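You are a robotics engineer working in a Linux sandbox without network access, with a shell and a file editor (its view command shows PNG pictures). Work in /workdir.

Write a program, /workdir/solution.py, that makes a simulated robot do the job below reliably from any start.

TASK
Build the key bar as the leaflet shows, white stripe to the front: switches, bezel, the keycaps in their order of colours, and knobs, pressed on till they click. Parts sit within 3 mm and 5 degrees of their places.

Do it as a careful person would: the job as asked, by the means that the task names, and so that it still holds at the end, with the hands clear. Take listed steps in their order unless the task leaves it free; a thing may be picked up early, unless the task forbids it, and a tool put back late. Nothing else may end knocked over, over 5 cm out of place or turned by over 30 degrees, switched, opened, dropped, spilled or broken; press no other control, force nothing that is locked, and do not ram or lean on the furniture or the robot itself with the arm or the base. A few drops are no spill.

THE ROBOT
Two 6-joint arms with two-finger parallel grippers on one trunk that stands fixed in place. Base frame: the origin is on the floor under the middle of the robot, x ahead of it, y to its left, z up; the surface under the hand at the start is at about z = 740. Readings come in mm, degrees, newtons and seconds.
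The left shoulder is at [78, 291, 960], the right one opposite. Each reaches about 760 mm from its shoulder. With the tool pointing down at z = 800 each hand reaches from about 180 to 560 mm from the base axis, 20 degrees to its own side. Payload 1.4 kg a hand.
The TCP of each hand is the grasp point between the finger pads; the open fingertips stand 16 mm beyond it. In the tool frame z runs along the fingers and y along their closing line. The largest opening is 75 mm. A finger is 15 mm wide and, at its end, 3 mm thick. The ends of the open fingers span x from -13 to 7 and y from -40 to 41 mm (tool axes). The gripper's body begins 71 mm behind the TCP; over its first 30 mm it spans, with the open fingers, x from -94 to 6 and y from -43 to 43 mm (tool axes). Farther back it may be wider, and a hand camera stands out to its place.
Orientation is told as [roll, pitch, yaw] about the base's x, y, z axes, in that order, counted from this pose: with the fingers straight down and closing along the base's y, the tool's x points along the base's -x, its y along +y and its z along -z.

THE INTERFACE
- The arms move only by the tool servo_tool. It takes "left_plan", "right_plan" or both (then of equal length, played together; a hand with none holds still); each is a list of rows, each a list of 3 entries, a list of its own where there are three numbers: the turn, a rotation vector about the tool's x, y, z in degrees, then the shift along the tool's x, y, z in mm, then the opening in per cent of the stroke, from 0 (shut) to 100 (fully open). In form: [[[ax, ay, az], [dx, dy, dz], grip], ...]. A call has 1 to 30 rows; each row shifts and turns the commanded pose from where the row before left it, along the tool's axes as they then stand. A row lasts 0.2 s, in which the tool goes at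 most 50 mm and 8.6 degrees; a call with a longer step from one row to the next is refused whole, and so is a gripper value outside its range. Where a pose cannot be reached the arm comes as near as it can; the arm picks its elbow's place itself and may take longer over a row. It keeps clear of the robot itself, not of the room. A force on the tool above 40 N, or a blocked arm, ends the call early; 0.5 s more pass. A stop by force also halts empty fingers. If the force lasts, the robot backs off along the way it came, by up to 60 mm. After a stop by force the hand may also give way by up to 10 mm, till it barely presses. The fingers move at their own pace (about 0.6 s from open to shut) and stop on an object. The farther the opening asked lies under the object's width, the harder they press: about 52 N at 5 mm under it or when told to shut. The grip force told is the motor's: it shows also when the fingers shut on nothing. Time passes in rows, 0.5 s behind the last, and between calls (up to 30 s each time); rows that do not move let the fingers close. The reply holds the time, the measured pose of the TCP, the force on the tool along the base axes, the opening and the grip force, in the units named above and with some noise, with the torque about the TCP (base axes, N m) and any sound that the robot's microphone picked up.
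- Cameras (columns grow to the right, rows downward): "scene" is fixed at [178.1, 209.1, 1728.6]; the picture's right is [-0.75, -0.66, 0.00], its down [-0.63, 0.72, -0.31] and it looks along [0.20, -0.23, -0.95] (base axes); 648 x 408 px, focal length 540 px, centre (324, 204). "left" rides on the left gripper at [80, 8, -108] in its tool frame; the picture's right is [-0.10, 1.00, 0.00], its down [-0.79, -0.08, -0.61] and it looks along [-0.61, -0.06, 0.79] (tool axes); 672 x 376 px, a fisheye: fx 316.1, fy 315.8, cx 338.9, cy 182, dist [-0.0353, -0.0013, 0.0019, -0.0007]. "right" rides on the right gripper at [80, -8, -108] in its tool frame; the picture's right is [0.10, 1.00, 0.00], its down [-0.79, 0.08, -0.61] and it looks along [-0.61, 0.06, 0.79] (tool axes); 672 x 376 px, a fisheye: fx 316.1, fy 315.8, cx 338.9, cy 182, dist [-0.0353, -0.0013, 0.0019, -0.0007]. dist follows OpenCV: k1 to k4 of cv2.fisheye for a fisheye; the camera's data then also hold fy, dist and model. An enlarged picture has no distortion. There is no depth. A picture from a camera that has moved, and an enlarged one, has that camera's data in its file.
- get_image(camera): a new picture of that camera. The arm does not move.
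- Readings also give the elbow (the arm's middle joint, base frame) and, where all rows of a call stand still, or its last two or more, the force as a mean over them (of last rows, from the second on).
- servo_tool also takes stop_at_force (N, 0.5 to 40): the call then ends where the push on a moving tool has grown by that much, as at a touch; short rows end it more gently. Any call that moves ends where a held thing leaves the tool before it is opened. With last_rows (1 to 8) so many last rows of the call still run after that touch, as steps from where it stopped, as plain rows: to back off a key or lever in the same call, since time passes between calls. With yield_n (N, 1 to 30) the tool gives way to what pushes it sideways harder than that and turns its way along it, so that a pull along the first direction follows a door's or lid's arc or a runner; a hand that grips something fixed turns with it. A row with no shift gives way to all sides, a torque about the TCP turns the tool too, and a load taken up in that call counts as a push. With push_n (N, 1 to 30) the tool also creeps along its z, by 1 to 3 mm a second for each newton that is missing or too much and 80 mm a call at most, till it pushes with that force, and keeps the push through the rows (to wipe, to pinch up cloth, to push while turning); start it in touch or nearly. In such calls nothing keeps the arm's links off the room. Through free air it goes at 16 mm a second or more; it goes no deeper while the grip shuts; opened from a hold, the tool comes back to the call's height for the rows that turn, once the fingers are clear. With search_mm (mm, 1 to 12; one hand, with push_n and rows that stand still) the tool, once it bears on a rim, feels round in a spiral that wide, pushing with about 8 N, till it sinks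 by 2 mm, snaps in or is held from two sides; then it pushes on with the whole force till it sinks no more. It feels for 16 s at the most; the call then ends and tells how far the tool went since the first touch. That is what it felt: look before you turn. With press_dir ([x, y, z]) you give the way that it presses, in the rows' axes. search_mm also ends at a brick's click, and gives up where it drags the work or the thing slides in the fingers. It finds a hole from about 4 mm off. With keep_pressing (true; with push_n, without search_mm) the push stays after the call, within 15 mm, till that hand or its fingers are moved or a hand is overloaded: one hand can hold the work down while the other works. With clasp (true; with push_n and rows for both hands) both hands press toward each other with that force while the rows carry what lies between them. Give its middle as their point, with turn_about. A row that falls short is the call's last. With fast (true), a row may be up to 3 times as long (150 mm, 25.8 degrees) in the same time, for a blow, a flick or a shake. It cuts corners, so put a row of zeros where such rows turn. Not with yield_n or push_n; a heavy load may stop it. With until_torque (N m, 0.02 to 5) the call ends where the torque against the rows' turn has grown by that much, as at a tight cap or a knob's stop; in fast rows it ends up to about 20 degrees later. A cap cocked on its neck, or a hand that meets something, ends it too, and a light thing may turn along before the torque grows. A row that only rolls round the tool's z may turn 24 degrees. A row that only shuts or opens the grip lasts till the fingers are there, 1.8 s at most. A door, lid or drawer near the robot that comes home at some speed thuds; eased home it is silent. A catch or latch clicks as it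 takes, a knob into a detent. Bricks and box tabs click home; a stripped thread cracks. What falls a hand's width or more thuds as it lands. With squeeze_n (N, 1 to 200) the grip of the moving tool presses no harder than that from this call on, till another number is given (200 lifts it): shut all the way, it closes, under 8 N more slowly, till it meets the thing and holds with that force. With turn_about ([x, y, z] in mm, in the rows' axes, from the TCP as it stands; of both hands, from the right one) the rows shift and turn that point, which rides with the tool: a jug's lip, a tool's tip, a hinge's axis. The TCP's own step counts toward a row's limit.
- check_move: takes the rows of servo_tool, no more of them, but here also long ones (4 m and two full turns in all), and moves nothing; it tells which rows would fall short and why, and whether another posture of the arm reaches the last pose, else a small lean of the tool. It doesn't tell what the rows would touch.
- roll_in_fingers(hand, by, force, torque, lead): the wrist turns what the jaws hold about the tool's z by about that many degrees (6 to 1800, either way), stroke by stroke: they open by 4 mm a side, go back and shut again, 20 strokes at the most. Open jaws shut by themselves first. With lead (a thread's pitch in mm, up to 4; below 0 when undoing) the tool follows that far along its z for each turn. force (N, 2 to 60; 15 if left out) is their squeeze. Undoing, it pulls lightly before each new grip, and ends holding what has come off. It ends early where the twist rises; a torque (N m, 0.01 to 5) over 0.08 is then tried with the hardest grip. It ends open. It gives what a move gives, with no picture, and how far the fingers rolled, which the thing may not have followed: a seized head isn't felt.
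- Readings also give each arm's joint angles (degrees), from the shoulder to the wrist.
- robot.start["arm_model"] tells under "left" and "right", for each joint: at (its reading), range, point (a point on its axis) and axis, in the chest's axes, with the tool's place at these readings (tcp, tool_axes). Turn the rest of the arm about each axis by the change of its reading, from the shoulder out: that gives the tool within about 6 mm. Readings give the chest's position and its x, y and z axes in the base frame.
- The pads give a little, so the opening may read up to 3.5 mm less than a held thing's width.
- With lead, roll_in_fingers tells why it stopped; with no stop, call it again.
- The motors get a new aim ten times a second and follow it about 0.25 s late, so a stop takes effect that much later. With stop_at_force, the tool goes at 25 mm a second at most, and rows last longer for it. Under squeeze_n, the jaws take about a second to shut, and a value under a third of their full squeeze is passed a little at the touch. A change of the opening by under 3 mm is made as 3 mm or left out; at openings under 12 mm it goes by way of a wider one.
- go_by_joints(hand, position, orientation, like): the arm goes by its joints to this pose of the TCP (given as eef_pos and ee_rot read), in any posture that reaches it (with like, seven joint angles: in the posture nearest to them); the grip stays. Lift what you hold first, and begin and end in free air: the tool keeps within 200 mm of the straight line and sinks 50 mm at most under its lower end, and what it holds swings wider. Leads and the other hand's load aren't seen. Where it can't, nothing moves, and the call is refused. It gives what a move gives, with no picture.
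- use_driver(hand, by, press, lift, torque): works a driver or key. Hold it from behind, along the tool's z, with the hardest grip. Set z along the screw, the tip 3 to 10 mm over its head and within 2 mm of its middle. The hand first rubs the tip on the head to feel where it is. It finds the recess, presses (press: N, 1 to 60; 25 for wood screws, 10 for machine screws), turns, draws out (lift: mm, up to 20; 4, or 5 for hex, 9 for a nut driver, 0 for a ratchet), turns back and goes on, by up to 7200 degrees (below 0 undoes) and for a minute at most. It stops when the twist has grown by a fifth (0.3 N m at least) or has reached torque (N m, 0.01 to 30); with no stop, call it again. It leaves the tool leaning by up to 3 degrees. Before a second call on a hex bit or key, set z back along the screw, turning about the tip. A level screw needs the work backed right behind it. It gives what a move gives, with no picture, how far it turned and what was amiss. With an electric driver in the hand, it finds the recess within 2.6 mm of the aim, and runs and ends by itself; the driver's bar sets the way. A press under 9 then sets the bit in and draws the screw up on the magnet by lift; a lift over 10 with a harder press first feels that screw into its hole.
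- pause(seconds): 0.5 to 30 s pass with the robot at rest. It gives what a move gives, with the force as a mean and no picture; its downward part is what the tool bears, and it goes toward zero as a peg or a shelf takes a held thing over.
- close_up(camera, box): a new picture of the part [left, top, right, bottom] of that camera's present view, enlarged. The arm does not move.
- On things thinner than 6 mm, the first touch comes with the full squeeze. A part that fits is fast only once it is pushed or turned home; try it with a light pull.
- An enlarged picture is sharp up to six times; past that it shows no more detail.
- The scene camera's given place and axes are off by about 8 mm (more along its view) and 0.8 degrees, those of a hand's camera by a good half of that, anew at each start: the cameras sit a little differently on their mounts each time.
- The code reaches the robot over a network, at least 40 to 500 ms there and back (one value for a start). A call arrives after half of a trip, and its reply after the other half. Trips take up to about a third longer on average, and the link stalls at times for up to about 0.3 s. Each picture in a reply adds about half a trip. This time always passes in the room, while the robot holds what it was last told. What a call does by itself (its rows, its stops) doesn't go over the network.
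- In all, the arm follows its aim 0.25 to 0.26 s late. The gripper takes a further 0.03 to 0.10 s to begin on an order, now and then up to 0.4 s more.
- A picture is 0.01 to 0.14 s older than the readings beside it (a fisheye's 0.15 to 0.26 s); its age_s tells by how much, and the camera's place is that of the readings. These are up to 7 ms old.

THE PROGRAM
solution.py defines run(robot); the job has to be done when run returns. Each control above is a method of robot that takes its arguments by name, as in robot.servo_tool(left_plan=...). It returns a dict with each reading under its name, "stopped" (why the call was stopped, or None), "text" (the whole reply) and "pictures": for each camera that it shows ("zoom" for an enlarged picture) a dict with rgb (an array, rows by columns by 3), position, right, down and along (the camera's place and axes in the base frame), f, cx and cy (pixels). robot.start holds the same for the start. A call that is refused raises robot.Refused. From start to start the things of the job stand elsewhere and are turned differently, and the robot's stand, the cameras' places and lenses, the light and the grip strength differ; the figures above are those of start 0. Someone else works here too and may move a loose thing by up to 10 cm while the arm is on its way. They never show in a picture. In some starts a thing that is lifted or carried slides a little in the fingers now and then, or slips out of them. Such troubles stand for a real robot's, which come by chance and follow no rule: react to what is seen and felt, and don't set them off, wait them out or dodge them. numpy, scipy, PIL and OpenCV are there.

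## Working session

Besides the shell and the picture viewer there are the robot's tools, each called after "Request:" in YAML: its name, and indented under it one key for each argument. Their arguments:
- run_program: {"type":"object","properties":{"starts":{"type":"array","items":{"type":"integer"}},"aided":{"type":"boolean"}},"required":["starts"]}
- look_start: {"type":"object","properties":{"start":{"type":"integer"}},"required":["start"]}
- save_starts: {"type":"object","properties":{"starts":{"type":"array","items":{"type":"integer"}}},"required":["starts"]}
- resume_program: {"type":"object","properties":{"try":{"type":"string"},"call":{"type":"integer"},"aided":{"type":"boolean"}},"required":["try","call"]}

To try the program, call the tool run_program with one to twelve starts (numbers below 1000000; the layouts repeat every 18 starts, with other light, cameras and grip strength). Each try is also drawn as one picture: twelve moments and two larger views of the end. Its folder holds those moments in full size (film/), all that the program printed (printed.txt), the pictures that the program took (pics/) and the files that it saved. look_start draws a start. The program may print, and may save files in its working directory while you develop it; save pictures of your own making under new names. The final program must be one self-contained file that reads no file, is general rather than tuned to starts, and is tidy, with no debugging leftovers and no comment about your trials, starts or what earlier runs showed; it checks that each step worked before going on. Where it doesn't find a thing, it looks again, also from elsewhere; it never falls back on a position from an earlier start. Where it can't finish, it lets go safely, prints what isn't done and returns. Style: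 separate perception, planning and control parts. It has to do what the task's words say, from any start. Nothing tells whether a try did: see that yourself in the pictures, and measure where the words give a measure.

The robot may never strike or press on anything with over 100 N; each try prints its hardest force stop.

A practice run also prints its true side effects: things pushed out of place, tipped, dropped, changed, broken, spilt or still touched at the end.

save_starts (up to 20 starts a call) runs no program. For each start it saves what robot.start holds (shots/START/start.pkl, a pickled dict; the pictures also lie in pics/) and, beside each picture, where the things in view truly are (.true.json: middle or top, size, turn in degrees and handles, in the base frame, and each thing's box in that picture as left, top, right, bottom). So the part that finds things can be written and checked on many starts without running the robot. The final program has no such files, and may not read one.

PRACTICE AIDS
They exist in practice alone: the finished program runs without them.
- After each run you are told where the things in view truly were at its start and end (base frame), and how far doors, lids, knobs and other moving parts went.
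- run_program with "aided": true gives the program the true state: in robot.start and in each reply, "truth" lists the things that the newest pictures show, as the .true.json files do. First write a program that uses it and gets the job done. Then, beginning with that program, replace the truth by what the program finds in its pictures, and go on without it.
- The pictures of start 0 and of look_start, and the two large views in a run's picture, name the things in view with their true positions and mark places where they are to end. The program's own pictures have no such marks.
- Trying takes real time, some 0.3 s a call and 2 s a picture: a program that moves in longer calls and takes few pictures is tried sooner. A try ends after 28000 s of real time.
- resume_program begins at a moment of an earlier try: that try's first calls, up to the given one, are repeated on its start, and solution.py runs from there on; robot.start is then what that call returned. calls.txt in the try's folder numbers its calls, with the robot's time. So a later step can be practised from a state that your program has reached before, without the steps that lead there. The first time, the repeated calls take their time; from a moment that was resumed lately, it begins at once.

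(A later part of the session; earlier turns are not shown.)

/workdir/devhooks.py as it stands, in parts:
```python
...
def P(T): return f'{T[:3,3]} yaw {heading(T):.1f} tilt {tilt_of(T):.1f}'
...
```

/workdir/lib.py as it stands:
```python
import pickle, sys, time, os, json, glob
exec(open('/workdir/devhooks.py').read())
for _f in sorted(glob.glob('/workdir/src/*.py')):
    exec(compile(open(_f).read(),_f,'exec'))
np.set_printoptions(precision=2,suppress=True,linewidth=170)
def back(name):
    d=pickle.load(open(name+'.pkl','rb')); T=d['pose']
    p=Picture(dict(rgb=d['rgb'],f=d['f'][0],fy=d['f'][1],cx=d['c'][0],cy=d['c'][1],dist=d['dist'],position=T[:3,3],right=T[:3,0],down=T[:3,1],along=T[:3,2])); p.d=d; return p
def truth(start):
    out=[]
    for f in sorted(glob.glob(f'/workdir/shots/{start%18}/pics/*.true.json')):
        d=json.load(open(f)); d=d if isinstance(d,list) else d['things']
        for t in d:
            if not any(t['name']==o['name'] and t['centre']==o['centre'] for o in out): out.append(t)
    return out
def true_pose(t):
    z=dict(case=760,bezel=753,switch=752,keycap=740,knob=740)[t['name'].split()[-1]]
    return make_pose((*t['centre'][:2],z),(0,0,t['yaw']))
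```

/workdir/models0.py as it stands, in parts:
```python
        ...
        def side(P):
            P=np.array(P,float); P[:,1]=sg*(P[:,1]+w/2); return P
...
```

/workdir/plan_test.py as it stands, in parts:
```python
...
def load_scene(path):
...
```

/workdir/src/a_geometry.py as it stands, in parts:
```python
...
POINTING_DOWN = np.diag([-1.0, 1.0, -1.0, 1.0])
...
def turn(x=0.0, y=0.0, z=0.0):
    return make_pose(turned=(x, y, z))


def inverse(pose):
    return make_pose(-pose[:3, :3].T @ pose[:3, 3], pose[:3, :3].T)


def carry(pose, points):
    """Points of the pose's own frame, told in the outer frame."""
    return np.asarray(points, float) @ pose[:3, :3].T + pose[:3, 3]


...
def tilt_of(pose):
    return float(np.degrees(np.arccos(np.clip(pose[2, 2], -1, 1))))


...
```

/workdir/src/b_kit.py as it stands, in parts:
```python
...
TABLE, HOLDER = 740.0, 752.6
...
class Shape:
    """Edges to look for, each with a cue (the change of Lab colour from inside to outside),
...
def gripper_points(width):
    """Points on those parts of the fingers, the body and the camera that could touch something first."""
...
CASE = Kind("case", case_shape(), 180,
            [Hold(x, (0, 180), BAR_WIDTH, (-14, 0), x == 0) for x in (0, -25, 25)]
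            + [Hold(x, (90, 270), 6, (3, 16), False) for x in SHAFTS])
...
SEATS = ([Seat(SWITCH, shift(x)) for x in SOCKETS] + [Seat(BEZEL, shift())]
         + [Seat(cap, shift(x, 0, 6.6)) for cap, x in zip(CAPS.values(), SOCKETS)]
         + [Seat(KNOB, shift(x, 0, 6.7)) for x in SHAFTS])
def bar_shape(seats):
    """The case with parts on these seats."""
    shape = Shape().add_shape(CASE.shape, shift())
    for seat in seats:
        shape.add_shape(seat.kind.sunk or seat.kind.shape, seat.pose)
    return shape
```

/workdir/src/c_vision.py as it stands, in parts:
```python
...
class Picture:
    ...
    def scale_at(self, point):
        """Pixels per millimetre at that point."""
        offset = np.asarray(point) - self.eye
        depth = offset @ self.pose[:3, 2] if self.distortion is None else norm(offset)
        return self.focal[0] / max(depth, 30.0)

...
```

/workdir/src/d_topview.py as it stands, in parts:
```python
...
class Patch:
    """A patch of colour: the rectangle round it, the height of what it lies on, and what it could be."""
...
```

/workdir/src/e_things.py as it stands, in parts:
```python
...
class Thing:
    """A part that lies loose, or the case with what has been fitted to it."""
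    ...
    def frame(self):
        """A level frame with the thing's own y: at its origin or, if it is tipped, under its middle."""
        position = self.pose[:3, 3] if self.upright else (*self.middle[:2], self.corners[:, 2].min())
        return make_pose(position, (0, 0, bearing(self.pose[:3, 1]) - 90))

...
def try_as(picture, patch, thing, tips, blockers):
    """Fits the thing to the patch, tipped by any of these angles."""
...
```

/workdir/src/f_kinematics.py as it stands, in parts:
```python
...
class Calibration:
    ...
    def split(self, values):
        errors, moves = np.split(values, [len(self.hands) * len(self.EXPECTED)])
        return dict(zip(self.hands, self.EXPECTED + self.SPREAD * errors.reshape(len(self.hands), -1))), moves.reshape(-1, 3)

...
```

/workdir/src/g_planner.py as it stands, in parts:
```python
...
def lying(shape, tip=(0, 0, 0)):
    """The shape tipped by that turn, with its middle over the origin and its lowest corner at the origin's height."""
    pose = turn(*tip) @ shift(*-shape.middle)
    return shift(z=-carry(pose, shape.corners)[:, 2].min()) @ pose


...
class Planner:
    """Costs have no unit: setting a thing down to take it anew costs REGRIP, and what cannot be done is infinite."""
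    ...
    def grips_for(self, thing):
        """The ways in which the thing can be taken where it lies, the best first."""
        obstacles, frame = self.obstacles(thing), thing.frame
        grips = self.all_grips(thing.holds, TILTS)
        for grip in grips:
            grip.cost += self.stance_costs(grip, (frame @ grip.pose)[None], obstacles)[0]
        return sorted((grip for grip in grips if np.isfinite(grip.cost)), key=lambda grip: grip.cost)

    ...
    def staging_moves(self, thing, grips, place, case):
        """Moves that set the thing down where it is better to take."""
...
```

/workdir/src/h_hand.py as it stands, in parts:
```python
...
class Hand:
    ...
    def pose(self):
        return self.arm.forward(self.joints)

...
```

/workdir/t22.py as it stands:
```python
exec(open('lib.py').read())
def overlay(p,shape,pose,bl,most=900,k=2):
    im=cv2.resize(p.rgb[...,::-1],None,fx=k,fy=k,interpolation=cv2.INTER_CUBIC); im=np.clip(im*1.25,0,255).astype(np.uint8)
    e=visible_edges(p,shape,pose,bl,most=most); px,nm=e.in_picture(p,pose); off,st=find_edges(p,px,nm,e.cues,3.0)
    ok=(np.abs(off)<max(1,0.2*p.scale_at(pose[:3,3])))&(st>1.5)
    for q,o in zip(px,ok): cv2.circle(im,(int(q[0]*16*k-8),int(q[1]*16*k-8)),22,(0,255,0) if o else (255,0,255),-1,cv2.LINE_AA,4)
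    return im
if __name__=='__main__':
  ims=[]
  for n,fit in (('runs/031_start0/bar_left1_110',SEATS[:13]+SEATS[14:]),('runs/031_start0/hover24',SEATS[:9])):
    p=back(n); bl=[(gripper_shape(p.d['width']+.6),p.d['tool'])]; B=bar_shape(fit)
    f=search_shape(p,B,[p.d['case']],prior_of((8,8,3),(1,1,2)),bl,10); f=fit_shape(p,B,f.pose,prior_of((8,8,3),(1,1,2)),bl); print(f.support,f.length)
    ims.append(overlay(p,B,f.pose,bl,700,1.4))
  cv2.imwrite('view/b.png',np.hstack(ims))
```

View /workdir/view/b.png

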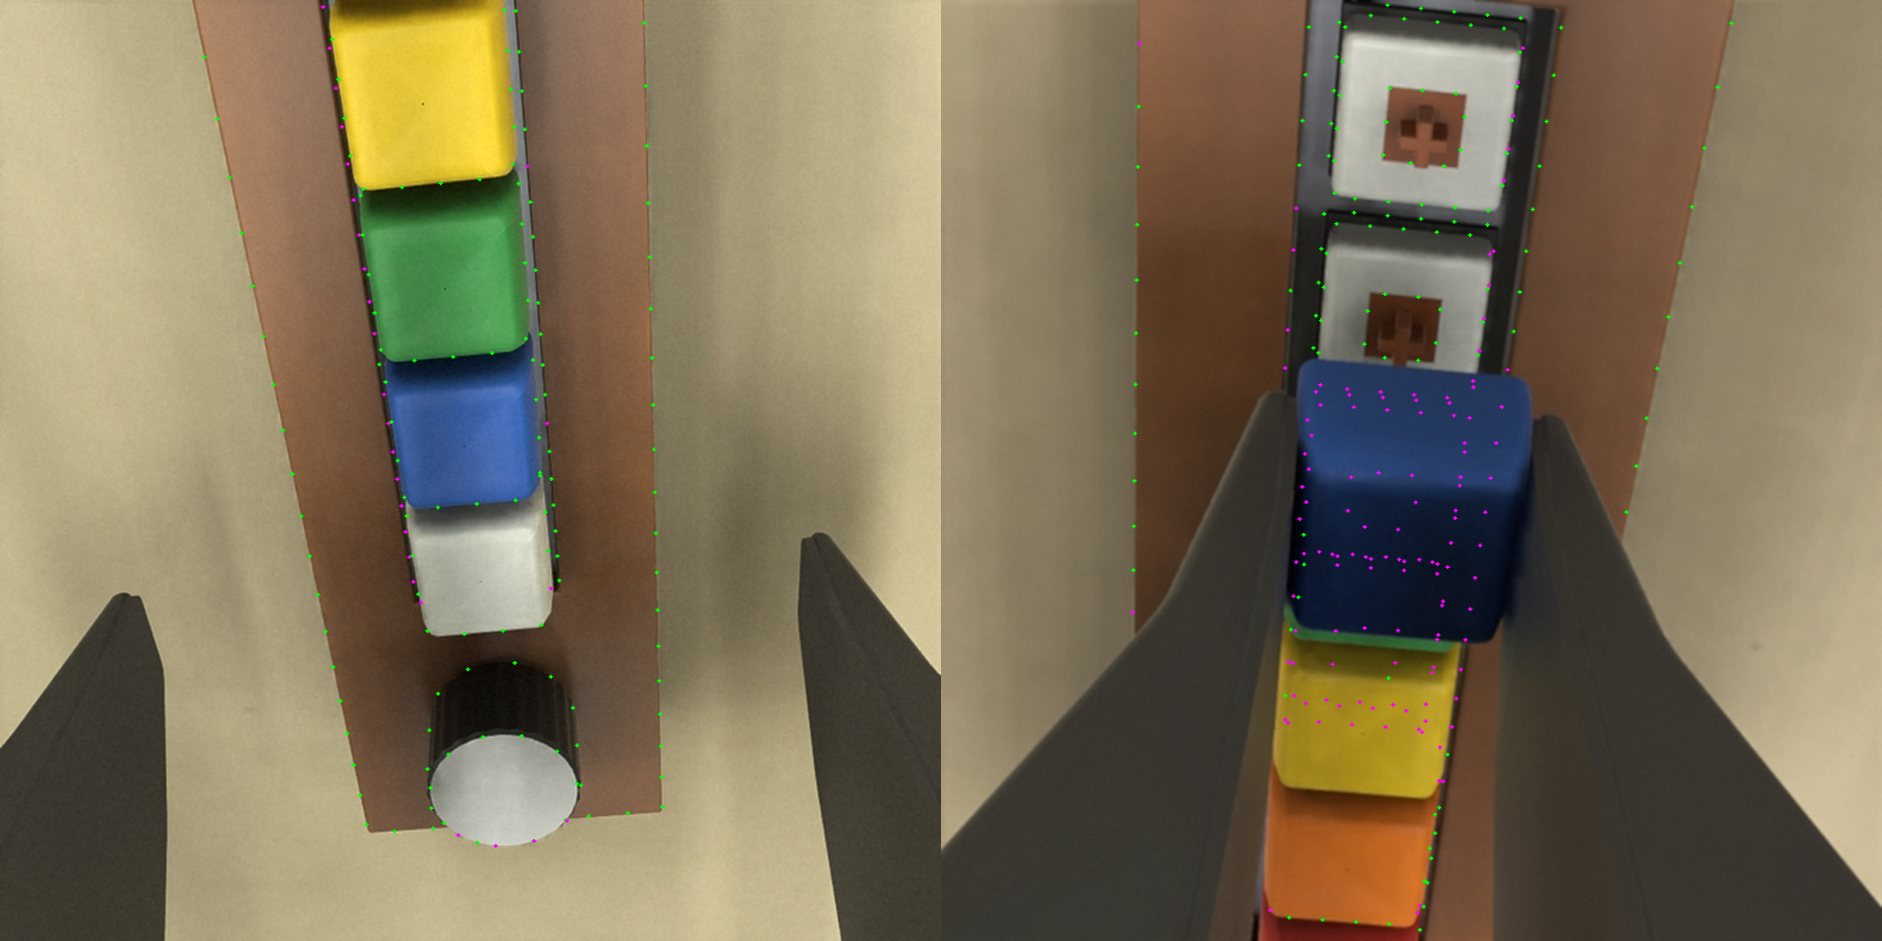

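```bash
cd /workdir; d=runs/035_start19; awk '/SETBACK/{f=1} f' $d/log.txt | grep -A1 'seen.*case\|stripe \|_scene\|THING case\|_view' | grep -v '^--\|^      ' | grep 'case\|stripe\|_view' | tr -s ' ' | cut -c1-80 | tr '\n' ';' | sed 's/; > /\n/g' | head -70
```

```text
 > 254_view; seen [353.83 -22.09] 740.0 case -> None 0.0 0 0
258_view; seen [350.85 -21.26] 740.0 case -> None 0.0 0 0
263_view; seen [343.25 -26.5 ] 740.0 case -> None 0.0 0 0
266_view; seen [351.56 -28. ] 740.0 case -> None 0.0 0 0
270_view
271_view
272_view; seen [353.19 2.79] 740.0 case -> None 0.0 0 0
278_view
281_view; seen [346.25 2. ] 740.0 case -> None 0.0 0 0
284_view
286_view
287_view; seen [353.23 1.25] 740.0 case -> None 0.0 0 0
294_view; seen [351.5 -4.75] 740.0 case -> None 0.0 0 0
298_view
299_view
300_view
301_view
303_view
305_view
306_view
308_view
309_view
314_view; seen [351.5 -26.5] 740.0 case -> None 0.0 0 0
317_view; seen [348.5 -19. ] 740.0 case -> None 0.0 0 0
321_view; seen [345.5 -26.5] 740.0 case -> None 0.0 0 0
324_view; seen [351.74 -22.01] 740.0 case -> None 0.0 0 0
327_view
328_view
329_view; seen [352.83 1.36] 740.0 case -> None 0.0 0 0
333_view; seen [352.25 -1.75] 740.0 case -> case 0.55 913 1; stripe 1.0 0.33 47.674225 31.926548
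337_view; seen [347. 3.5] 740.0 case -> None 0.0 0 0
340_view
343_view
344_view;THING case [346.81 -7.19 760. ] yaw -89.7 tilt 0.0 740.0
400_view; seen [352.89 5.74] 740.0 case -> None 0.0 0 0
402_view
404_view
405_view
408_view
409_view
411_view; seen [349.25 -22.75] 740.0 case -> None 0.0 0 0
413_view; seen [350. -23.5] 740.0 case -> None 0.0 0 0
415_view; seen [346.25 -25.75] 740.0 case -> None 0.0 0 0
417_view
419_view
420_view
423_view; seen [350. -21.25] 740.0 case -> None 0.0 0 0
429_view
431_view
434_view
436_view
438_view; seen [352.25 -5.5 ] 740.0 case -> case 0.57 975 1; stripe 1.0 0.37 44.6626 27.130632
441_view
442_view
444_view
445_view;THING case [347.09 -7.56 760. ] yaw -90.0 tilt 0.0 740.0
450_view; seen [354.71 3.41] 740.0 case -> None 0.0 0 0
452_view; seen [352.25 8. ] 740.0 case -> None 0.0 0 0
454_view; seen [344.75 11.75] 740.0 case -> None 0.0 0 0
456_view
459_view
460_view; seen [355.25 6.5 ] 740.0 case -> None 0.0 0 0
462_view; seen [350. -25.75] 740.0 case -> None 0.0 0 0
464_view; seen [350.48 -22.75] 740.0 case -> None 0.0 0 0
466_view; seen [347.75 -24.25] 740.0 case -> None 0.0 0 0
468_view
470_view
471_view; seen [353. -7.75] 740.0 case -> None 0.0 0 0
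475_view; seen [352.25 -19. ] 740.0 case -> case 0.58 967 1; stripe 1.0 0.35 49.68017 30.242428
479_view
```

```bash
cd /workdir; cat > t23.py <<'E'
__name__='x'
exec(open('t22.py').read())
def blockers_of(p):
    out=[]
    for solids,T in p.d['blockers']: s=Shape(); s.solids=solids; out.append((s,T))
    return out
ims=[]
for n in sorted(glob.glob('runs/035_start19/*_seen.pkl')):
    p=back(n[:-4]); pose,size,sup,kinds=p.d['patch']
    if kinds[0]!='case': continue
    k=int(n.split('/')[-1][:3]); fitted=SEATS[:11] if k<350 else SEATS[:14]; bl=blockers_of(p); B=bar_shape(fitted)
    res=[]
    for flip in (0,180):
        patch=Patch(pose@turn(z=flip),size,sup,[CASE]); t=time.time()
        f=try_as(p,patch,Thing(CASE,B,pose,TABLE),[0],bl); res.append(f)
    f=max(res,key=lambda f:f.merit); print(k,size.round(),[(round(r.support,2),round(r.length)) for r in res],P(f.pose),round(p.scale_at(f.pose[:3,3]),1))
    if len(ims)<6 and k%3==0: ims.append(overlay(p,B,f.pose,bl,900,0.93))
cv2.imwrite('view/b.png',np.vstack([np.hstack(ims[:3]),np.hstack(ims[3:6])]))
E
python3 t23.py
```

```text
255 [219.  48.] [(0.49, 877), (0.68, 1180)] [348.85  -9.33 759.18] yaw -89.7 tilt 1.2 1.8
259 [212.  48.] [(0.46, 757), (0.65, 1073)] [346.67 -11.84 759.58] yaw -90.0 tilt 1.0 2.0
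264 [219.  46.] [(0.5, 782), (0.69, 981)] [344.74 -12.63 760.93] yaw -89.9 tilt 2.0 2.0
267 [198.  47.] [(0.48, 860), (0.65, 1103)] [348.78  -8.44 762.83] yaw -89.4 tilt 1.3 2.1
273 [215.  48.] [(0.53, 880), (0.67, 1174)] [346.83  -9.52 761.8 ] yaw -89.5 tilt 2.0 1.8
282 [222.  46.] [(0.51, 863), (0.65, 1182)] [348.4   -9.81 761.81] yaw -89.7 tilt 0.3 1.9
288 [224.  47.] [(0.56, 891), (0.71, 1204)] [347.94 -12.87 766.07] yaw -89.9 tilt 2.3 1.0
295 [208.  51.] [(0.53, 870), (0.72, 1152)] [345.69  -8.43 763.09] yaw -89.9 tilt 1.7 2.4
315 [216.  51.] [(0.51, 908), (0.68, 1150)] [347.31 -12.33 760.9 ] yaw -90.0 tilt 1.3 1.9
318 [210.  48.] [(0.46, 770), (0.66, 1081)] [344.19 -11.52 759.92] yaw -89.9 tilt 1.3 2.0
322 [225.  48.] [(0.47, 834), (0.71, 1232)] [346.9  -11.73 759.86] yaw -89.5 tilt 0.8 1.6
325 [213.  47.] [(0.49, 882), (0.68, 1184)] [349.32  -9.18 761.08] yaw -89.5 tilt 1.1 1.8
330 [221.  48.] [(0.52, 880), (0.69, 1235)] [346.53  -9.92 762.44] yaw -89.3 tilt 2.0 1.8
334 [212.  52.] [(0.56, 934), (0.72, 1217)] [345.53  -8.2  763.02] yaw -89.7 tilt 1.6 2.2
338 [225.  48.] [(0.5, 893), (0.72, 1203)] [348.55  -9.76 762.13] yaw -89.6 tilt 0.9 1.9
401 [226.  47.] [(0.37, 673), (0.61, 1058)] [347.58 -11.96 762.45] yaw -89.9 tilt 0.7 1.9
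412 [220.  46.] [(0.34, 597), (0.72, 1250)] [345.99 -11.85 759.77] yaw -90.3 tilt 0.7 1.7
414 [213.  51.] [(0.46, 767), (0.69, 1182)] [346.15 -12.03 760.96] yaw -90.3 tilt 0.5 2.1
416 [218.  46.] [(0.44, 696), (0.67, 1045)] [346.86 -10.88 761.4 ] yaw -89.8 tilt 0.4 1.9
424 [208.  51.] [(0.45, 749), (0.69, 1187)] [346.15 -12.29 761.82] yaw -90.1 tilt 0.5 2.3
439 [210.  56.] [(0.57, 975), (0.77, 1290)] [345.7   -7.91 762.83] yaw -90.0 tilt 0.8 2.3
451 [222.  49.] [(0.36, 638), (0.73, 1277)] [348.07 -13.03 762.51] yaw -90.1 tilt 0.9 2.0
453 [201.  50.] [(0.35, 602), (0.73, 1215)] [346.22  -8.71 763.06] yaw -89.8 tilt 0.8 2.0
455 [226.  46.] [(0.3, 517), (0.68, 1138)] [348.34  -9.4  761.03] yaw -89.9 tilt 0.4 1.8
461 [234.  46.] [(0.39, 630), (0.72, 1223)] [348.38 -13.23 766.13] yaw -90.2 tilt 1.3 1.0
463 [218.  48.] [(0.47, 829), (0.72, 1284)] [345.46 -11.93 760.11] yaw -90.4 tilt 0.8 1.7
465 [212.  48.] [(0.31, 538), (0.71, 1154)] [345.75 -12.65 760.3 ] yaw -90.3 tilt 0.8 1.8
467 [226.  46.] [(0.45, 714), (0.72, 1191)] [347.55 -10.75 761.21] yaw -89.9 tilt 0.3 1.8
472 [193.  48.] [(0.45, 730), (0.72, 1152)] [346.91  -8.38 762.67] yaw -89.8 tilt 1.1 1.2
476 [213.  56.] [(0.58, 967), (0.82, 1352)] [346.37 -12.48 762.4 ] yaw -90.1 tilt 0.6 2.2
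487 [210.  52.] [(0.5, 857), (0.7, 1178)] [345.8   -7.79 762.42] yaw -90.0 tilt 0.8 2.4
```

View /workdir/view/b.png

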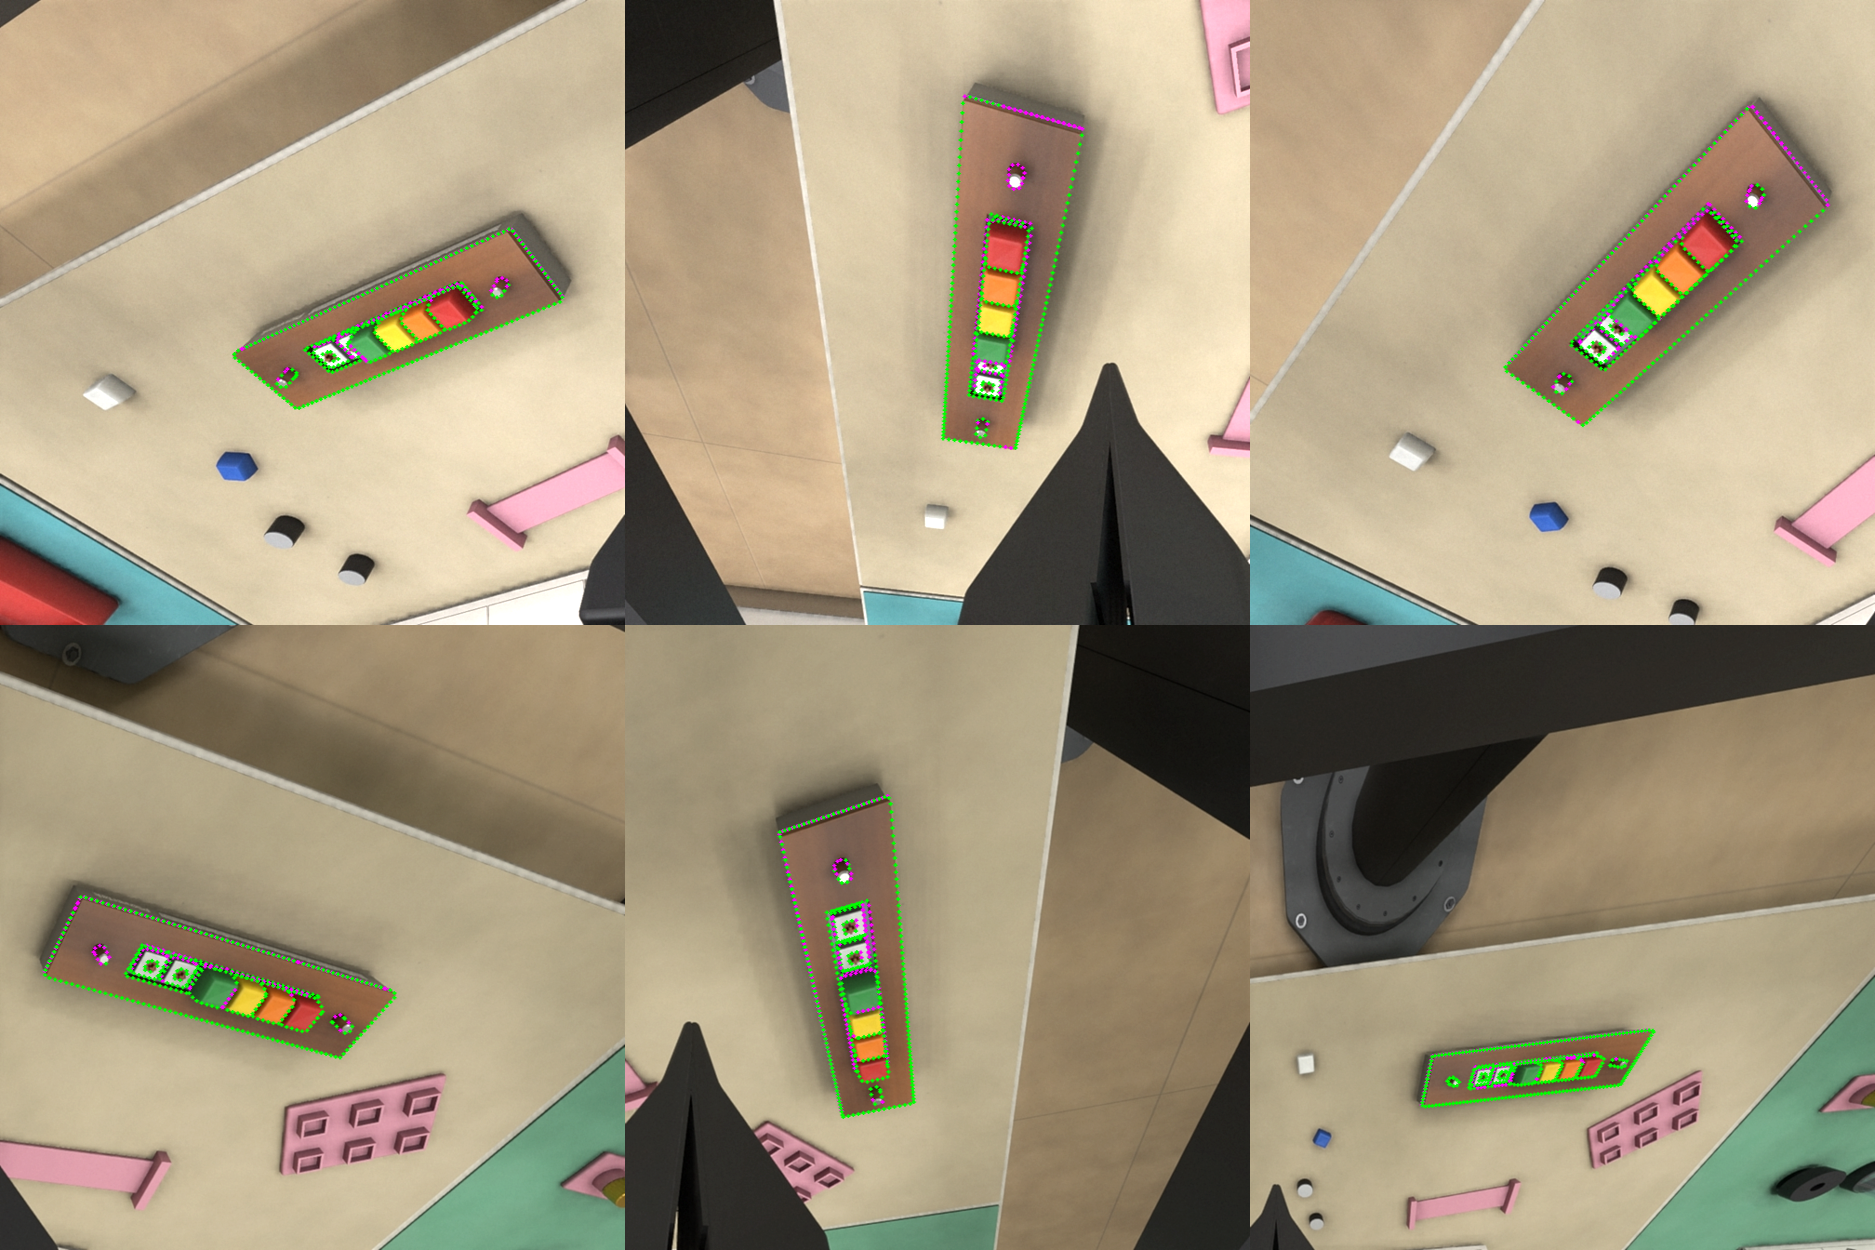

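```bash
cd /workdir; cat > t21.py <<'E'
__name__='x'
exec(open('/workdir/plan_test.py').read())
hands,sc=load_scene('runs/035_start19/496_scene.pkl'); pl=Planner(hands,sc); sc.bar.shape=bar_shape(SEATS[:14])
for t in sc.things: print(t.kind.name,P(t.pose))
k=sc.loose[0]; print(k.pose, k.frame)
G=pl.grips_for(k); print([(g.hand.side[0],g.tilt,round(g.cost,1)) for g in G])
mv=pl.staging_moves(k,G,sc.bar.pose@SEATS[14].pose,sc.bar.pose); print(sorted(round(m.cost,1) for m in mv)[:10])
for g in G:
    tool=inverse(k.pose)@k.frame@g.pose
    print(g.hand.side,g.tilt,[ (round(tilt_of(lying(k.shape,(0,a,0))@tool@POINTING_DOWN)),round(carry(lying(k.shape,(0,a,0))@tool,gripper_points(g.opening))[:,2].min(),1)) for a in (0,12,24,32)])
E
python3 t21.py
```

```text
knob [438.6  -17.41 751.68] yaw 154.7 tilt 92.8
case [347.52 -13.09 760.  ] yaw -90.2 tilt 0.0
[[ -0.04   0.48   0.88 438.6 ]
 [  0.02   0.88  -0.48 -17.41]
 [ -1.    -0.    -0.05 751.68]
 [  0.     0.     0.     1.  ]] [[  0.88   0.48   0.   445.57]
 [ -0.48   0.88   0.   -21.21]
 [  0.     0.     1.   740.  ]
 [  0.     0.     0.     1.  ]]
[('r', 0, np.float64(0.0)), ('r', 10, np.float64(0.4)), ('l', 10, np.float64(0.4)), ('l', 20, np.float64(0.8)), ('r', 20, np.float64(0.8)), ('l', 30, np.float64(1.2)), ('r', 30, np.float64(1.2)), ('r', 0, np.float64(1.2)), ('r', -10, np.float64(1.4)), ('r', -10, np.float64(1.4)), ('r', -20, np.float64(1.6)), ('r', 10, np.float64(1.9))]
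[np.float64(inf), np.float64(inf), np.float64(inf), np.float64(inf), np.float64(inf), np.float64(inf), np.float64(inf), np.float64(inf), np.float64(inf), np.float64(inf)]
right 0 [(93, np.float64(-102.9)), (81, np.float64(-73.1)), (69, np.float64(-40.1)), (61, np.float64(-17.0))]
right 10 [(103, np.float64(-122.1)), (91, np.float64(-96.0)), (79, np.float64(-65.7)), (71, np.float64(-43.8))]
left 10 [(103, np.float64(-122.1)), (91, np.float64(-96.0)), (79, np.float64(-65.7)), (71, np.float64(-43.8))]
left 20 [(113, np.float64(-137.7)), (101, np.float64(-116.1)), (89, np.float64(-89.4)), (81, np.float64(-69.3))]
right 20 [(113, np.float64(-137.7)), (101, np.float64(-116.1)), (89, np.float64(-89.4)), (81, np.float64(-69.3))]
left 30 [(123, np.float64(-149.1)), (111, np.float64(-132.6)), (99, np.float64(-110.3)), (91, np.float64(-92.7))]
right 30 [(123, np.float64(-149.1)), (111, np.float64(-132.6)), (99, np.float64(-110.3)), (91, np.float64(-92.7))]
right 0 [(93, np.float64(-88.7)), (81, np.float64(-70.4)), (69, np.float64(-49.1)), (61, np.float64(-33.6))]
right -10 [(103, np.float64(-98.6)), (91, np.float64(-83.8)), (79, np.float64(-65.2)), (71, np.float64(-51.3))]
right -10 [(83, np.float64(-80.5)), (71, np.float64(-47.4)), (59, np.float64(-12.3)), (51, np.float64(0.9))]
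right -20 [(113, np.float64(-104.6)), (101, np.float64(-93.6)), (89, np.float64(-78.5)), (81, np.float64(-66.5))]
right 10 [(83, np.float64(-75.8)), (71, np.float64(-54.3)), (59, np.float64(-30.5)), (51, np.float64(-13.8))]
```

```bash
cd /workdir && ls && wc -l src/* && cat src/a_geometry.py src/b_kit.py
```

```text
__pycache__
build.py
cmp.py
dev.py
devhooks.py
ed.py
expA.py
exp_pick.py
fit0.py
kin.py
lg.sh
lib.py
lib_ctx3.py
models0.py
mont.py
only_survey.py
pics
plan_test.py
runs
shots
solution.py
src
src_ctx3
st0.pkl
st1.pkl
st2.pkl
st3.pkl
st4.pkl
st5.pkl
st6.pkl
start0
state.pkl
sysid.pkl
t1.py
t10.py
t11.py
t12.py
t13.py
t14.py
t15.py
t16.py
t17.py
t18.py
t19.py
t2.py
t20.py
t21.py
t22.py
t23.py
t3.py
t4.py
t5.py
t6.py
t7.py
t8.py
t9.py
view
  139 src/a_geometry.py
  210 src/b_kit.py
  231 src/c_vision.py
  138 src/d_topview.py
  223 src/e_things.py
  169 src/f_kinematics.py
  250 src/g_planner.py
  186 src/h_hand.py
  435 src/i_job.py
 1981 total
"""Builds the key bar: six switches, the bezel, six keycaps in their order of colours, and two knobs.

Perception finds the parts by their colour and fits their known edges to the hand cameras' pictures.
Planning chooses where the case is to lie, and for each part a hand, a grip and, if need be, a place
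to set it down and take it anew. Control lands each part on its seat by sight and presses it home.
"""
from contextlib import suppress
from dataclasses import dataclass, field

import cv2
import numpy as np
from scipy.optimize import least_squares
from scipy.spatial import ConvexHull
from scipy.spatial.transform import Rotation


class Setback(Exception):
    """A step did not work; it may be tried again."""


class Bump(Setback):
    """The arm was stopped by force."""


# ======================================================================================
# Geometry (mm and degrees; a pose is a 4 x 4 matrix)
# ======================================================================================

UP = np.array([0.0, 0.0, 1.0])
POINTING_DOWN = np.diag([-1.0, 1.0, -1.0, 1.0])


def norm(vector):
    return float(np.linalg.norm(vector))


def unit(vector):
    return np.asarray(vector, float) / max(norm(vector), 1e-12)


def wrapped(angle, period=360.0):
    return (angle + period / 2) % period - period / 2


def bearing(vector):
    return float(np.degrees(np.arctan2(vector[1], vector[0])))


def rotation(vector):
    """The rotation matrix of a rotation vector."""
    return cv2.Rodrigues(np.radians(np.asarray(vector, float)))[0]


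def rotation_vector(matrix):
    return Rotation.from_matrix(matrix[..., :3, :3]).as_rotvec(degrees=True)


def from_axes(axes):
    """The rotation matrix nearest to these three axes."""
    return Rotation.from_matrix(np.array(axes, float).T).as_matrix()


def make_pose(position=(0, 0, 0), turned=(0, 0, 0)):
    """A pose from a position and a rotation vector or matrix."""
    pose = np.eye(4)
    pose[:3, :3] = turned if np.ndim(turned) == 2 else rotation(turned)
    pose[:3, 3] = position
    return pose


def shift(x=0.0, y=0.0, z=0.0):
    return make_pose((x, y, z))


def turn(x=0.0, y=0.0, z=0.0):
    return make_pose(turned=(x, y, z))


def inverse(pose):
    return make_pose(-pose[:3, :3].T @ pose[:3, 3], pose[:3, :3].T)


def carry(pose, points):
    """Points of the pose's own frame, told in the outer frame."""
    return np.asarray(points, float) @ pose[:3, :3].T + pose[:3, 3]


def carry_each(poses, points):
    """The same for an array of poses: one row of points for each."""
    return points @ poses[:, :3, :3].transpose(0, 2, 1) + poses[:, None, :3, 3]


def own_step(first, second):
    """Shift and turn from the first pose to the second, in the first one's axes."""
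    step = inverse(first) @ second
    return np.r_[step[:3, 3], rotation_vector(step)]


def outer_step(first, second):
    """Shift and turn from the first pose to the second, in the outer axes."""
    turned = second[..., :3, :3] @ np.swapaxes(first[..., :3, :3], -1, -2)
    return np.concatenate([second[..., :3, 3] - first[..., :3, 3], rotation_vector(turned)], -1)


def moved(pose, step):
    """The pose after a step in the outer axes."""
    return make_pose(pose[:3, 3] + step[:3], rotation(step[3:]) @ pose[:3, :3])


def heading(pose):
    return bearing(pose[:3, 0])


def tilt_of(pose):
    return float(np.degrees(np.arccos(np.clip(pose[2, 2], -1, 1))))


def levelled(pose):
    return make_pose(pose[:3, 3], (0, 0, heading(pose)))


def rectangle(length, width, z, x=0.0):
    return np.array([(x + a * length / 2, b * width / 2, z) for a, b in ((-1, -1), (1, -1), (1, 1), (-1, 1))])


def circle(radius, z, x=0.0, count=20):
    angles = np.arange(count) * 2 * np.pi / count
    return np.c_[x + radius * np.cos(angles), radius * np.sin(angles), np.full(count, z)]


def rounded_square(width, radius, z):
    angles = np.radians([quarter + angle for quarter in (0, 90, 180, 270) for angle in (0.01, 30, 60, 89.99)])
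    arcs = np.c_[np.cos(angles), np.sin(angles)]
    return np.c_[np.sign(arcs) * (width / 2 - radius) + radius * arcs, np.full(len(arcs), z)]


def lattice(*lines):
    """All points whose coordinates come from these lists."""
    return np.stack(np.meshgrid(*lines, indexing="ij"), -1).reshape(-1, len(lines)).astype(float)
# ======================================================================================
# The kit: the parts' shapes, grips and seats, and the gripper's shape
# ======================================================================================

TABLE, HOLDER = 740.0, 752.6
BAR_LENGTH, BAR_WIDTH, CASE_HEIGHT = 204.0, 48.0, 20.0
SOCKETS = (np.arange(6) - 2.5) * 19.05
SHAFTS = (-80.0, 80.0)
STRIPE_TO_FRONT = -90.0
ANY_CHANGE = (0, 0, 0)
CAP_CUES = dict(red=(0.1, -1, -0.4), orange=(0, -0.7, -0.7), yellow=(-0.1, 0, -1),
                green=(0.1, 1, -0.3), blue=(0.1, -0.2, 1), white=(-0.35, 0.3, 1))


class Shape:
    """Edges to look for, each with a cue (the change of Lab colour from inside to outside),
    and convex solids that hide what lies behind them."""

    def __init__(self):
        self.lines, self.outlined, self.solids = [], [], []

    def add_line(self, points, cue, closed=True, facing=None):
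        """A line of fixed edges; with facing, it shows only from that side."""
        points = np.asarray(points, float)
        starts, ends = (points, np.roll(points, -1, 0)) if closed else (points[:-1], points[1:])
        self.lines.append((starts, ends, unit(cue), facing))
        return self

    def add_body(self, vertices, cue=None, solid=True):
        """A convex body; with a cue, its outline against the background is looked for."""
        vertices = np.vstack(vertices)
        if cue is not None:
            self.outlined.append((vertices, unit(cue)))
        if solid:
            self.solids.append((vertices, np.unique(ConvexHull(vertices).equations.round(3), axis=0)))
        return self

    def add_shape(self, other, pose):
        axes = pose[:3, :3]
        self.lines += [(carry(pose, starts), carry(pose, ends), cue, None if facing is None else axes @ facing)
                       for starts, ends, cue, facing in other.lines]
        self.outlined += [(carry(pose, vertices), cue) for vertices, cue in other.outlined]
        self.solids += [(carry(pose, vertices), planes @ inverse(pose)) for vertices, planes in other.solids]
        return self

    @property
    def corners(self):
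        return np.vstack([vertices for vertices, _ in self.solids])

    @property
    def middle(self):
        return (self.corners.min(0) + self.corners.max(0)) / 2

    def edges_seen_from(self, eye):
        edges = [(starts, ends, cue) for starts, ends, cue, facing in self.lines
                 if facing is None or (eye - starts[0]) @ facing > 0]
        for vertices, cue in self.outlined:
            along = unit(vertices.mean(0) - eye)
            right = unit(np.cross(along, np.eye(3)[np.argmin(np.abs(along))]))
            local = (vertices - eye) @ np.array([right, np.cross(along, right), along]).T
            flat = (1000 * local[:, :2] / np.maximum(local[:, 2:], 1.0)).astype(np.float32)
            outline = vertices[cv2.convexHull(flat, clockwise=True, returnPoints=False)[:, 0]]
            edges.append((outline, np.roll(outline, -1, 0), cue))
        return (np.vstack([starts for starts, _, _ in edges]), np.vstack([ends for _, ends, _ in edges]),
                np.vstack([np.tile(cue, (len(starts), 1)) for starts, _, cue in edges]))


def case_shape():
    """Origin: the middle of the top; the stripe is on the side at -y."""
    shape = Shape().add_line(rectangle(BAR_LENGTH, BAR_WIDTH, 0), (0, 0, 1))
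    shape.add_body([rectangle(BAR_LENGTH, BAR_WIDTH, z) for z in (-CASE_HEIGHT, 0)])
    for x in SOCKETS:
        shape.add_line(rectangle(14.33, 14.33, 0, x), (0.7, 0.6, -0.4))
    for x in SHAFTS:
        shape.add_body([circle(2.96, 0, x), circle(2.96, 16.2, x), circle(2.16, 17, x)], ANY_CHANGE)
    return shape


def bezel_shape():
    """Origin: the middle of the underside."""
    faces = (0, 5.3)
    shape = Shape().add_body([rectangle(BAR_LENGTH, BAR_WIDTH, z) for z in faces], (0.3, -1, -0.2), solid=False)
    shape.add_line(rectangle(117.2, 20.5, 5.3), ANY_CHANGE)
    for x in SHAFTS:
        shape.add_line(circle(3.4, 6, x), (0.8, 0.3, 0.4))
    for side in (-1, 1):
        shape.add_body([rectangle(43.4, BAR_WIDTH, z, side * 80.3) for z in faces])
        shape.add_body([rectangle(BAR_LENGTH, 13.75, z) + (0, side * 17.125, 0) for z in faces])
    return shape


def switch_shape(sunk):
    """Origin: under the middle of the flange. Sunk in a tray or socket, its base does not show."""
    housing = ((14.55, 0.86, 1.7), (14.55, 0.86, 5.8), (14.15, 0.66, 6.28), (13.15, 0.26, 6.48))
    base = ((12.6, 0.8, -4.6), (13.8, 0.8, -3.6), (13.8, 0.8, 0.3))
    shape = Shape().add_body([rounded_square(*level) for level in housing], (-0.7, 0.4, 0.5) if sunk else ANY_CHANGE)
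    shape.add_body([rectangle(15.55, 15.55, z) for z in (0.3, 1.7)], (1, 0, 0))
    shape.add_line(rectangle(6.45, 6.45, 6.58), (0.7, -0.5, -0.5), facing=UP)
    shape.add_body([rectangle(*arm, z) for arm in ((4, 1.2), (1.2, 4)) for z in (6.48, 10)])
    return shape if sunk else shape.add_body([rounded_square(*level) for level in base], (1, 0, 0))


def cap_shape(cue):
    """Origin: the middle of the underside."""
    levels = ((18.12, 1.48, 0), (17.92, 1.48, 5.14), (17.15, 1.44, 9.25), (15.7, 1.41, 12.34), (14.16, 1.0, 13.21))
    return Shape().add_body([rounded_square(*level) for level in levels], cue)


def knob_shape():
    """Origin: the middle of the underside."""
    shape = Shape().add_body([circle(10.93, z, count=40) for z in (0, 15.9)], (1, 0, 0.3))
    return shape.add_line(circle(10.4, 16.4, count=40), (-1, 0, 0), facing=UP)


def gripper_shape(width):
    """In the tool's frame, with the fingers that far apart."""
    outline = [(-36.1, 0, -20), (-4, 0, 16), (7, 0, 16), (7, 2.4, 16.25), (7, 3, 15), (7, 7.65, -11), (7, 15.6, -30)]
    waist = [(7, 0, -11), (7, 7.65, -11), (-28, 0, -11), (-28, 7.65, -11)]
    tip = [(-4, 0, 16), (7, 0, 16), (7, 3, 16), (-4, 3, 16)]
    root = [(7, 0, -56), (7, 27, -56), (-85, 0, -45), (-85, 27, -56)]
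    shape = Shape().add_body([rectangle(105, 150, z, -45) for z in (-56, -140)])
    for side in (-1, 1):
        edge, lower, upper = ((np.array(points) + (0, width / 2, 0)) * (1, side, 1)
                              for points in (outline, tip + waist, waist + root))
        shape.add_line(edge[::-side], (1, 0, 0), closed=False).add_body([lower]).add_body([upper])
    return shape


def gripper_points(width):
    """Points on those parts of the fingers, the body and the camera that could touch something first."""
    depths = np.array([16, 12, 8, 3, -3, -11, -20, -30])
    backs, thicknesses = -4 - (16 - depths) * 0.89, np.interp(-depths, (-16, 11, 30), (3, 7.65, 15.6))
    finger = np.vstack([lattice(np.linspace(back, 7, 3), (width / 2, width / 2 + thickness), [depth])
                        for depth, back, thickness in zip(depths, backs, thicknesses)])
    body = lattice((-94, -75, -55), np.linspace(-45, 45, 7), [-65])
    camera = carry(shift(80, 0, -108) @ turn(y=-37.6), lattice((-12, 12), (-22, -8, 8, 22), (-24, 0)))
    return np.vstack([finger, finger * (1, -1, 1), body, camera])


@dataclass
class Hold:
    """A pair of faces to grip: where along x, at which turns about z, how wide, and between which heights.
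    A final hold also serves to put the part in its place."""
    x: float
    turns: tuple
    width: float
    heights: tuple
    final: bool = True


@dataclass(eq=False)
class Kind:
    """A kind of part.

    It looks the same after each period of a turn about z, and can also lie tipped by the given angles.
    Over its seat it comes to rest at `perch` if it misses, is safely in at `entry`, and waits to be
    pressed home at `proud`.
    """
    name: str
    shape: Shape
    period: float
    holds: list
    tipped: tuple = ()
    perch: float = 0.0
    entry: float = 0.0
    proud: float = 0.0
    sunk: Shape = None

    @property
    def long(self):
        return self.period == 180

    def shape_on(self, support):
        return self.sunk if self.sunk and support > TABLE + 1 else self.shape


QUARTERS = (0, 90, 180, 270)
CASE = Kind("case", case_shape(), 180,
            [Hold(x, (0, 180), BAR_WIDTH, (-14, 0), x == 0) for x in (0, -25, 25)]
            + [Hold(x, (90, 270), 6, (3, 16), False) for x in SHAFTS])
BEZEL = Kind("bezel", bezel_shape(), 180,
             [Hold(0, (0, 180), BAR_WIDTH, (1.5, 6))] + [Hold(x, (90, 270), 43.4, (0.8, 6), False) for x in (-80.3, 80.3)],
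             perch=17, entry=14, proud=1.2)
SWITCH = Kind("switch", switch_shape(False), 90, [Hold(0, QUARTERS, 14.55, (2.8, 6.5))], (78, 97, 143),
              perch=5, entry=1.3, proud=1.3, sunk=switch_shape(True))
KNOB = Kind("knob", knob_shape(), 15, [Hold(0, tuple(range(0, 360, 15)), 21.8, (5, 15))], (90, 180),
            perch=10.3, entry=7, proud=1.5)
CAPS = {colour: Kind(f"{colour} keycap", cap_shape(cue), 90, [Hold(0, QUARTERS, 18, (2.5, 8))], (95, 180),
                     perch=3.9, entry=1.3, proud=1.3) for colour, cue in CAP_CUES.items()}


@dataclass(eq=False)
class Seat:
    """The place of one part, in the case's frame."""
    kind: Kind
    pose: np.ndarray


# The leaflet's steps; with the stripe to the front, the keycaps run from left to right.
SEATS = ([Seat(SWITCH, shift(x)) for x in SOCKETS] + [Seat(BEZEL, shift())]
         + [Seat(cap, shift(x, 0, 6.6)) for cap, x in zip(CAPS.values(), SOCKETS)]
         + [Seat(KNOB, shift(x, 0, 6.7)) for x in SHAFTS])


def bar_shape(seats):
    """The case with parts on these seats."""
    shape = Shape().add_shape(CASE.shape, shift())
    for seat in seats:
        shape.add_shape(seat.kind.sunk or seat.kind.shape, seat.pose)
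    return shape
```

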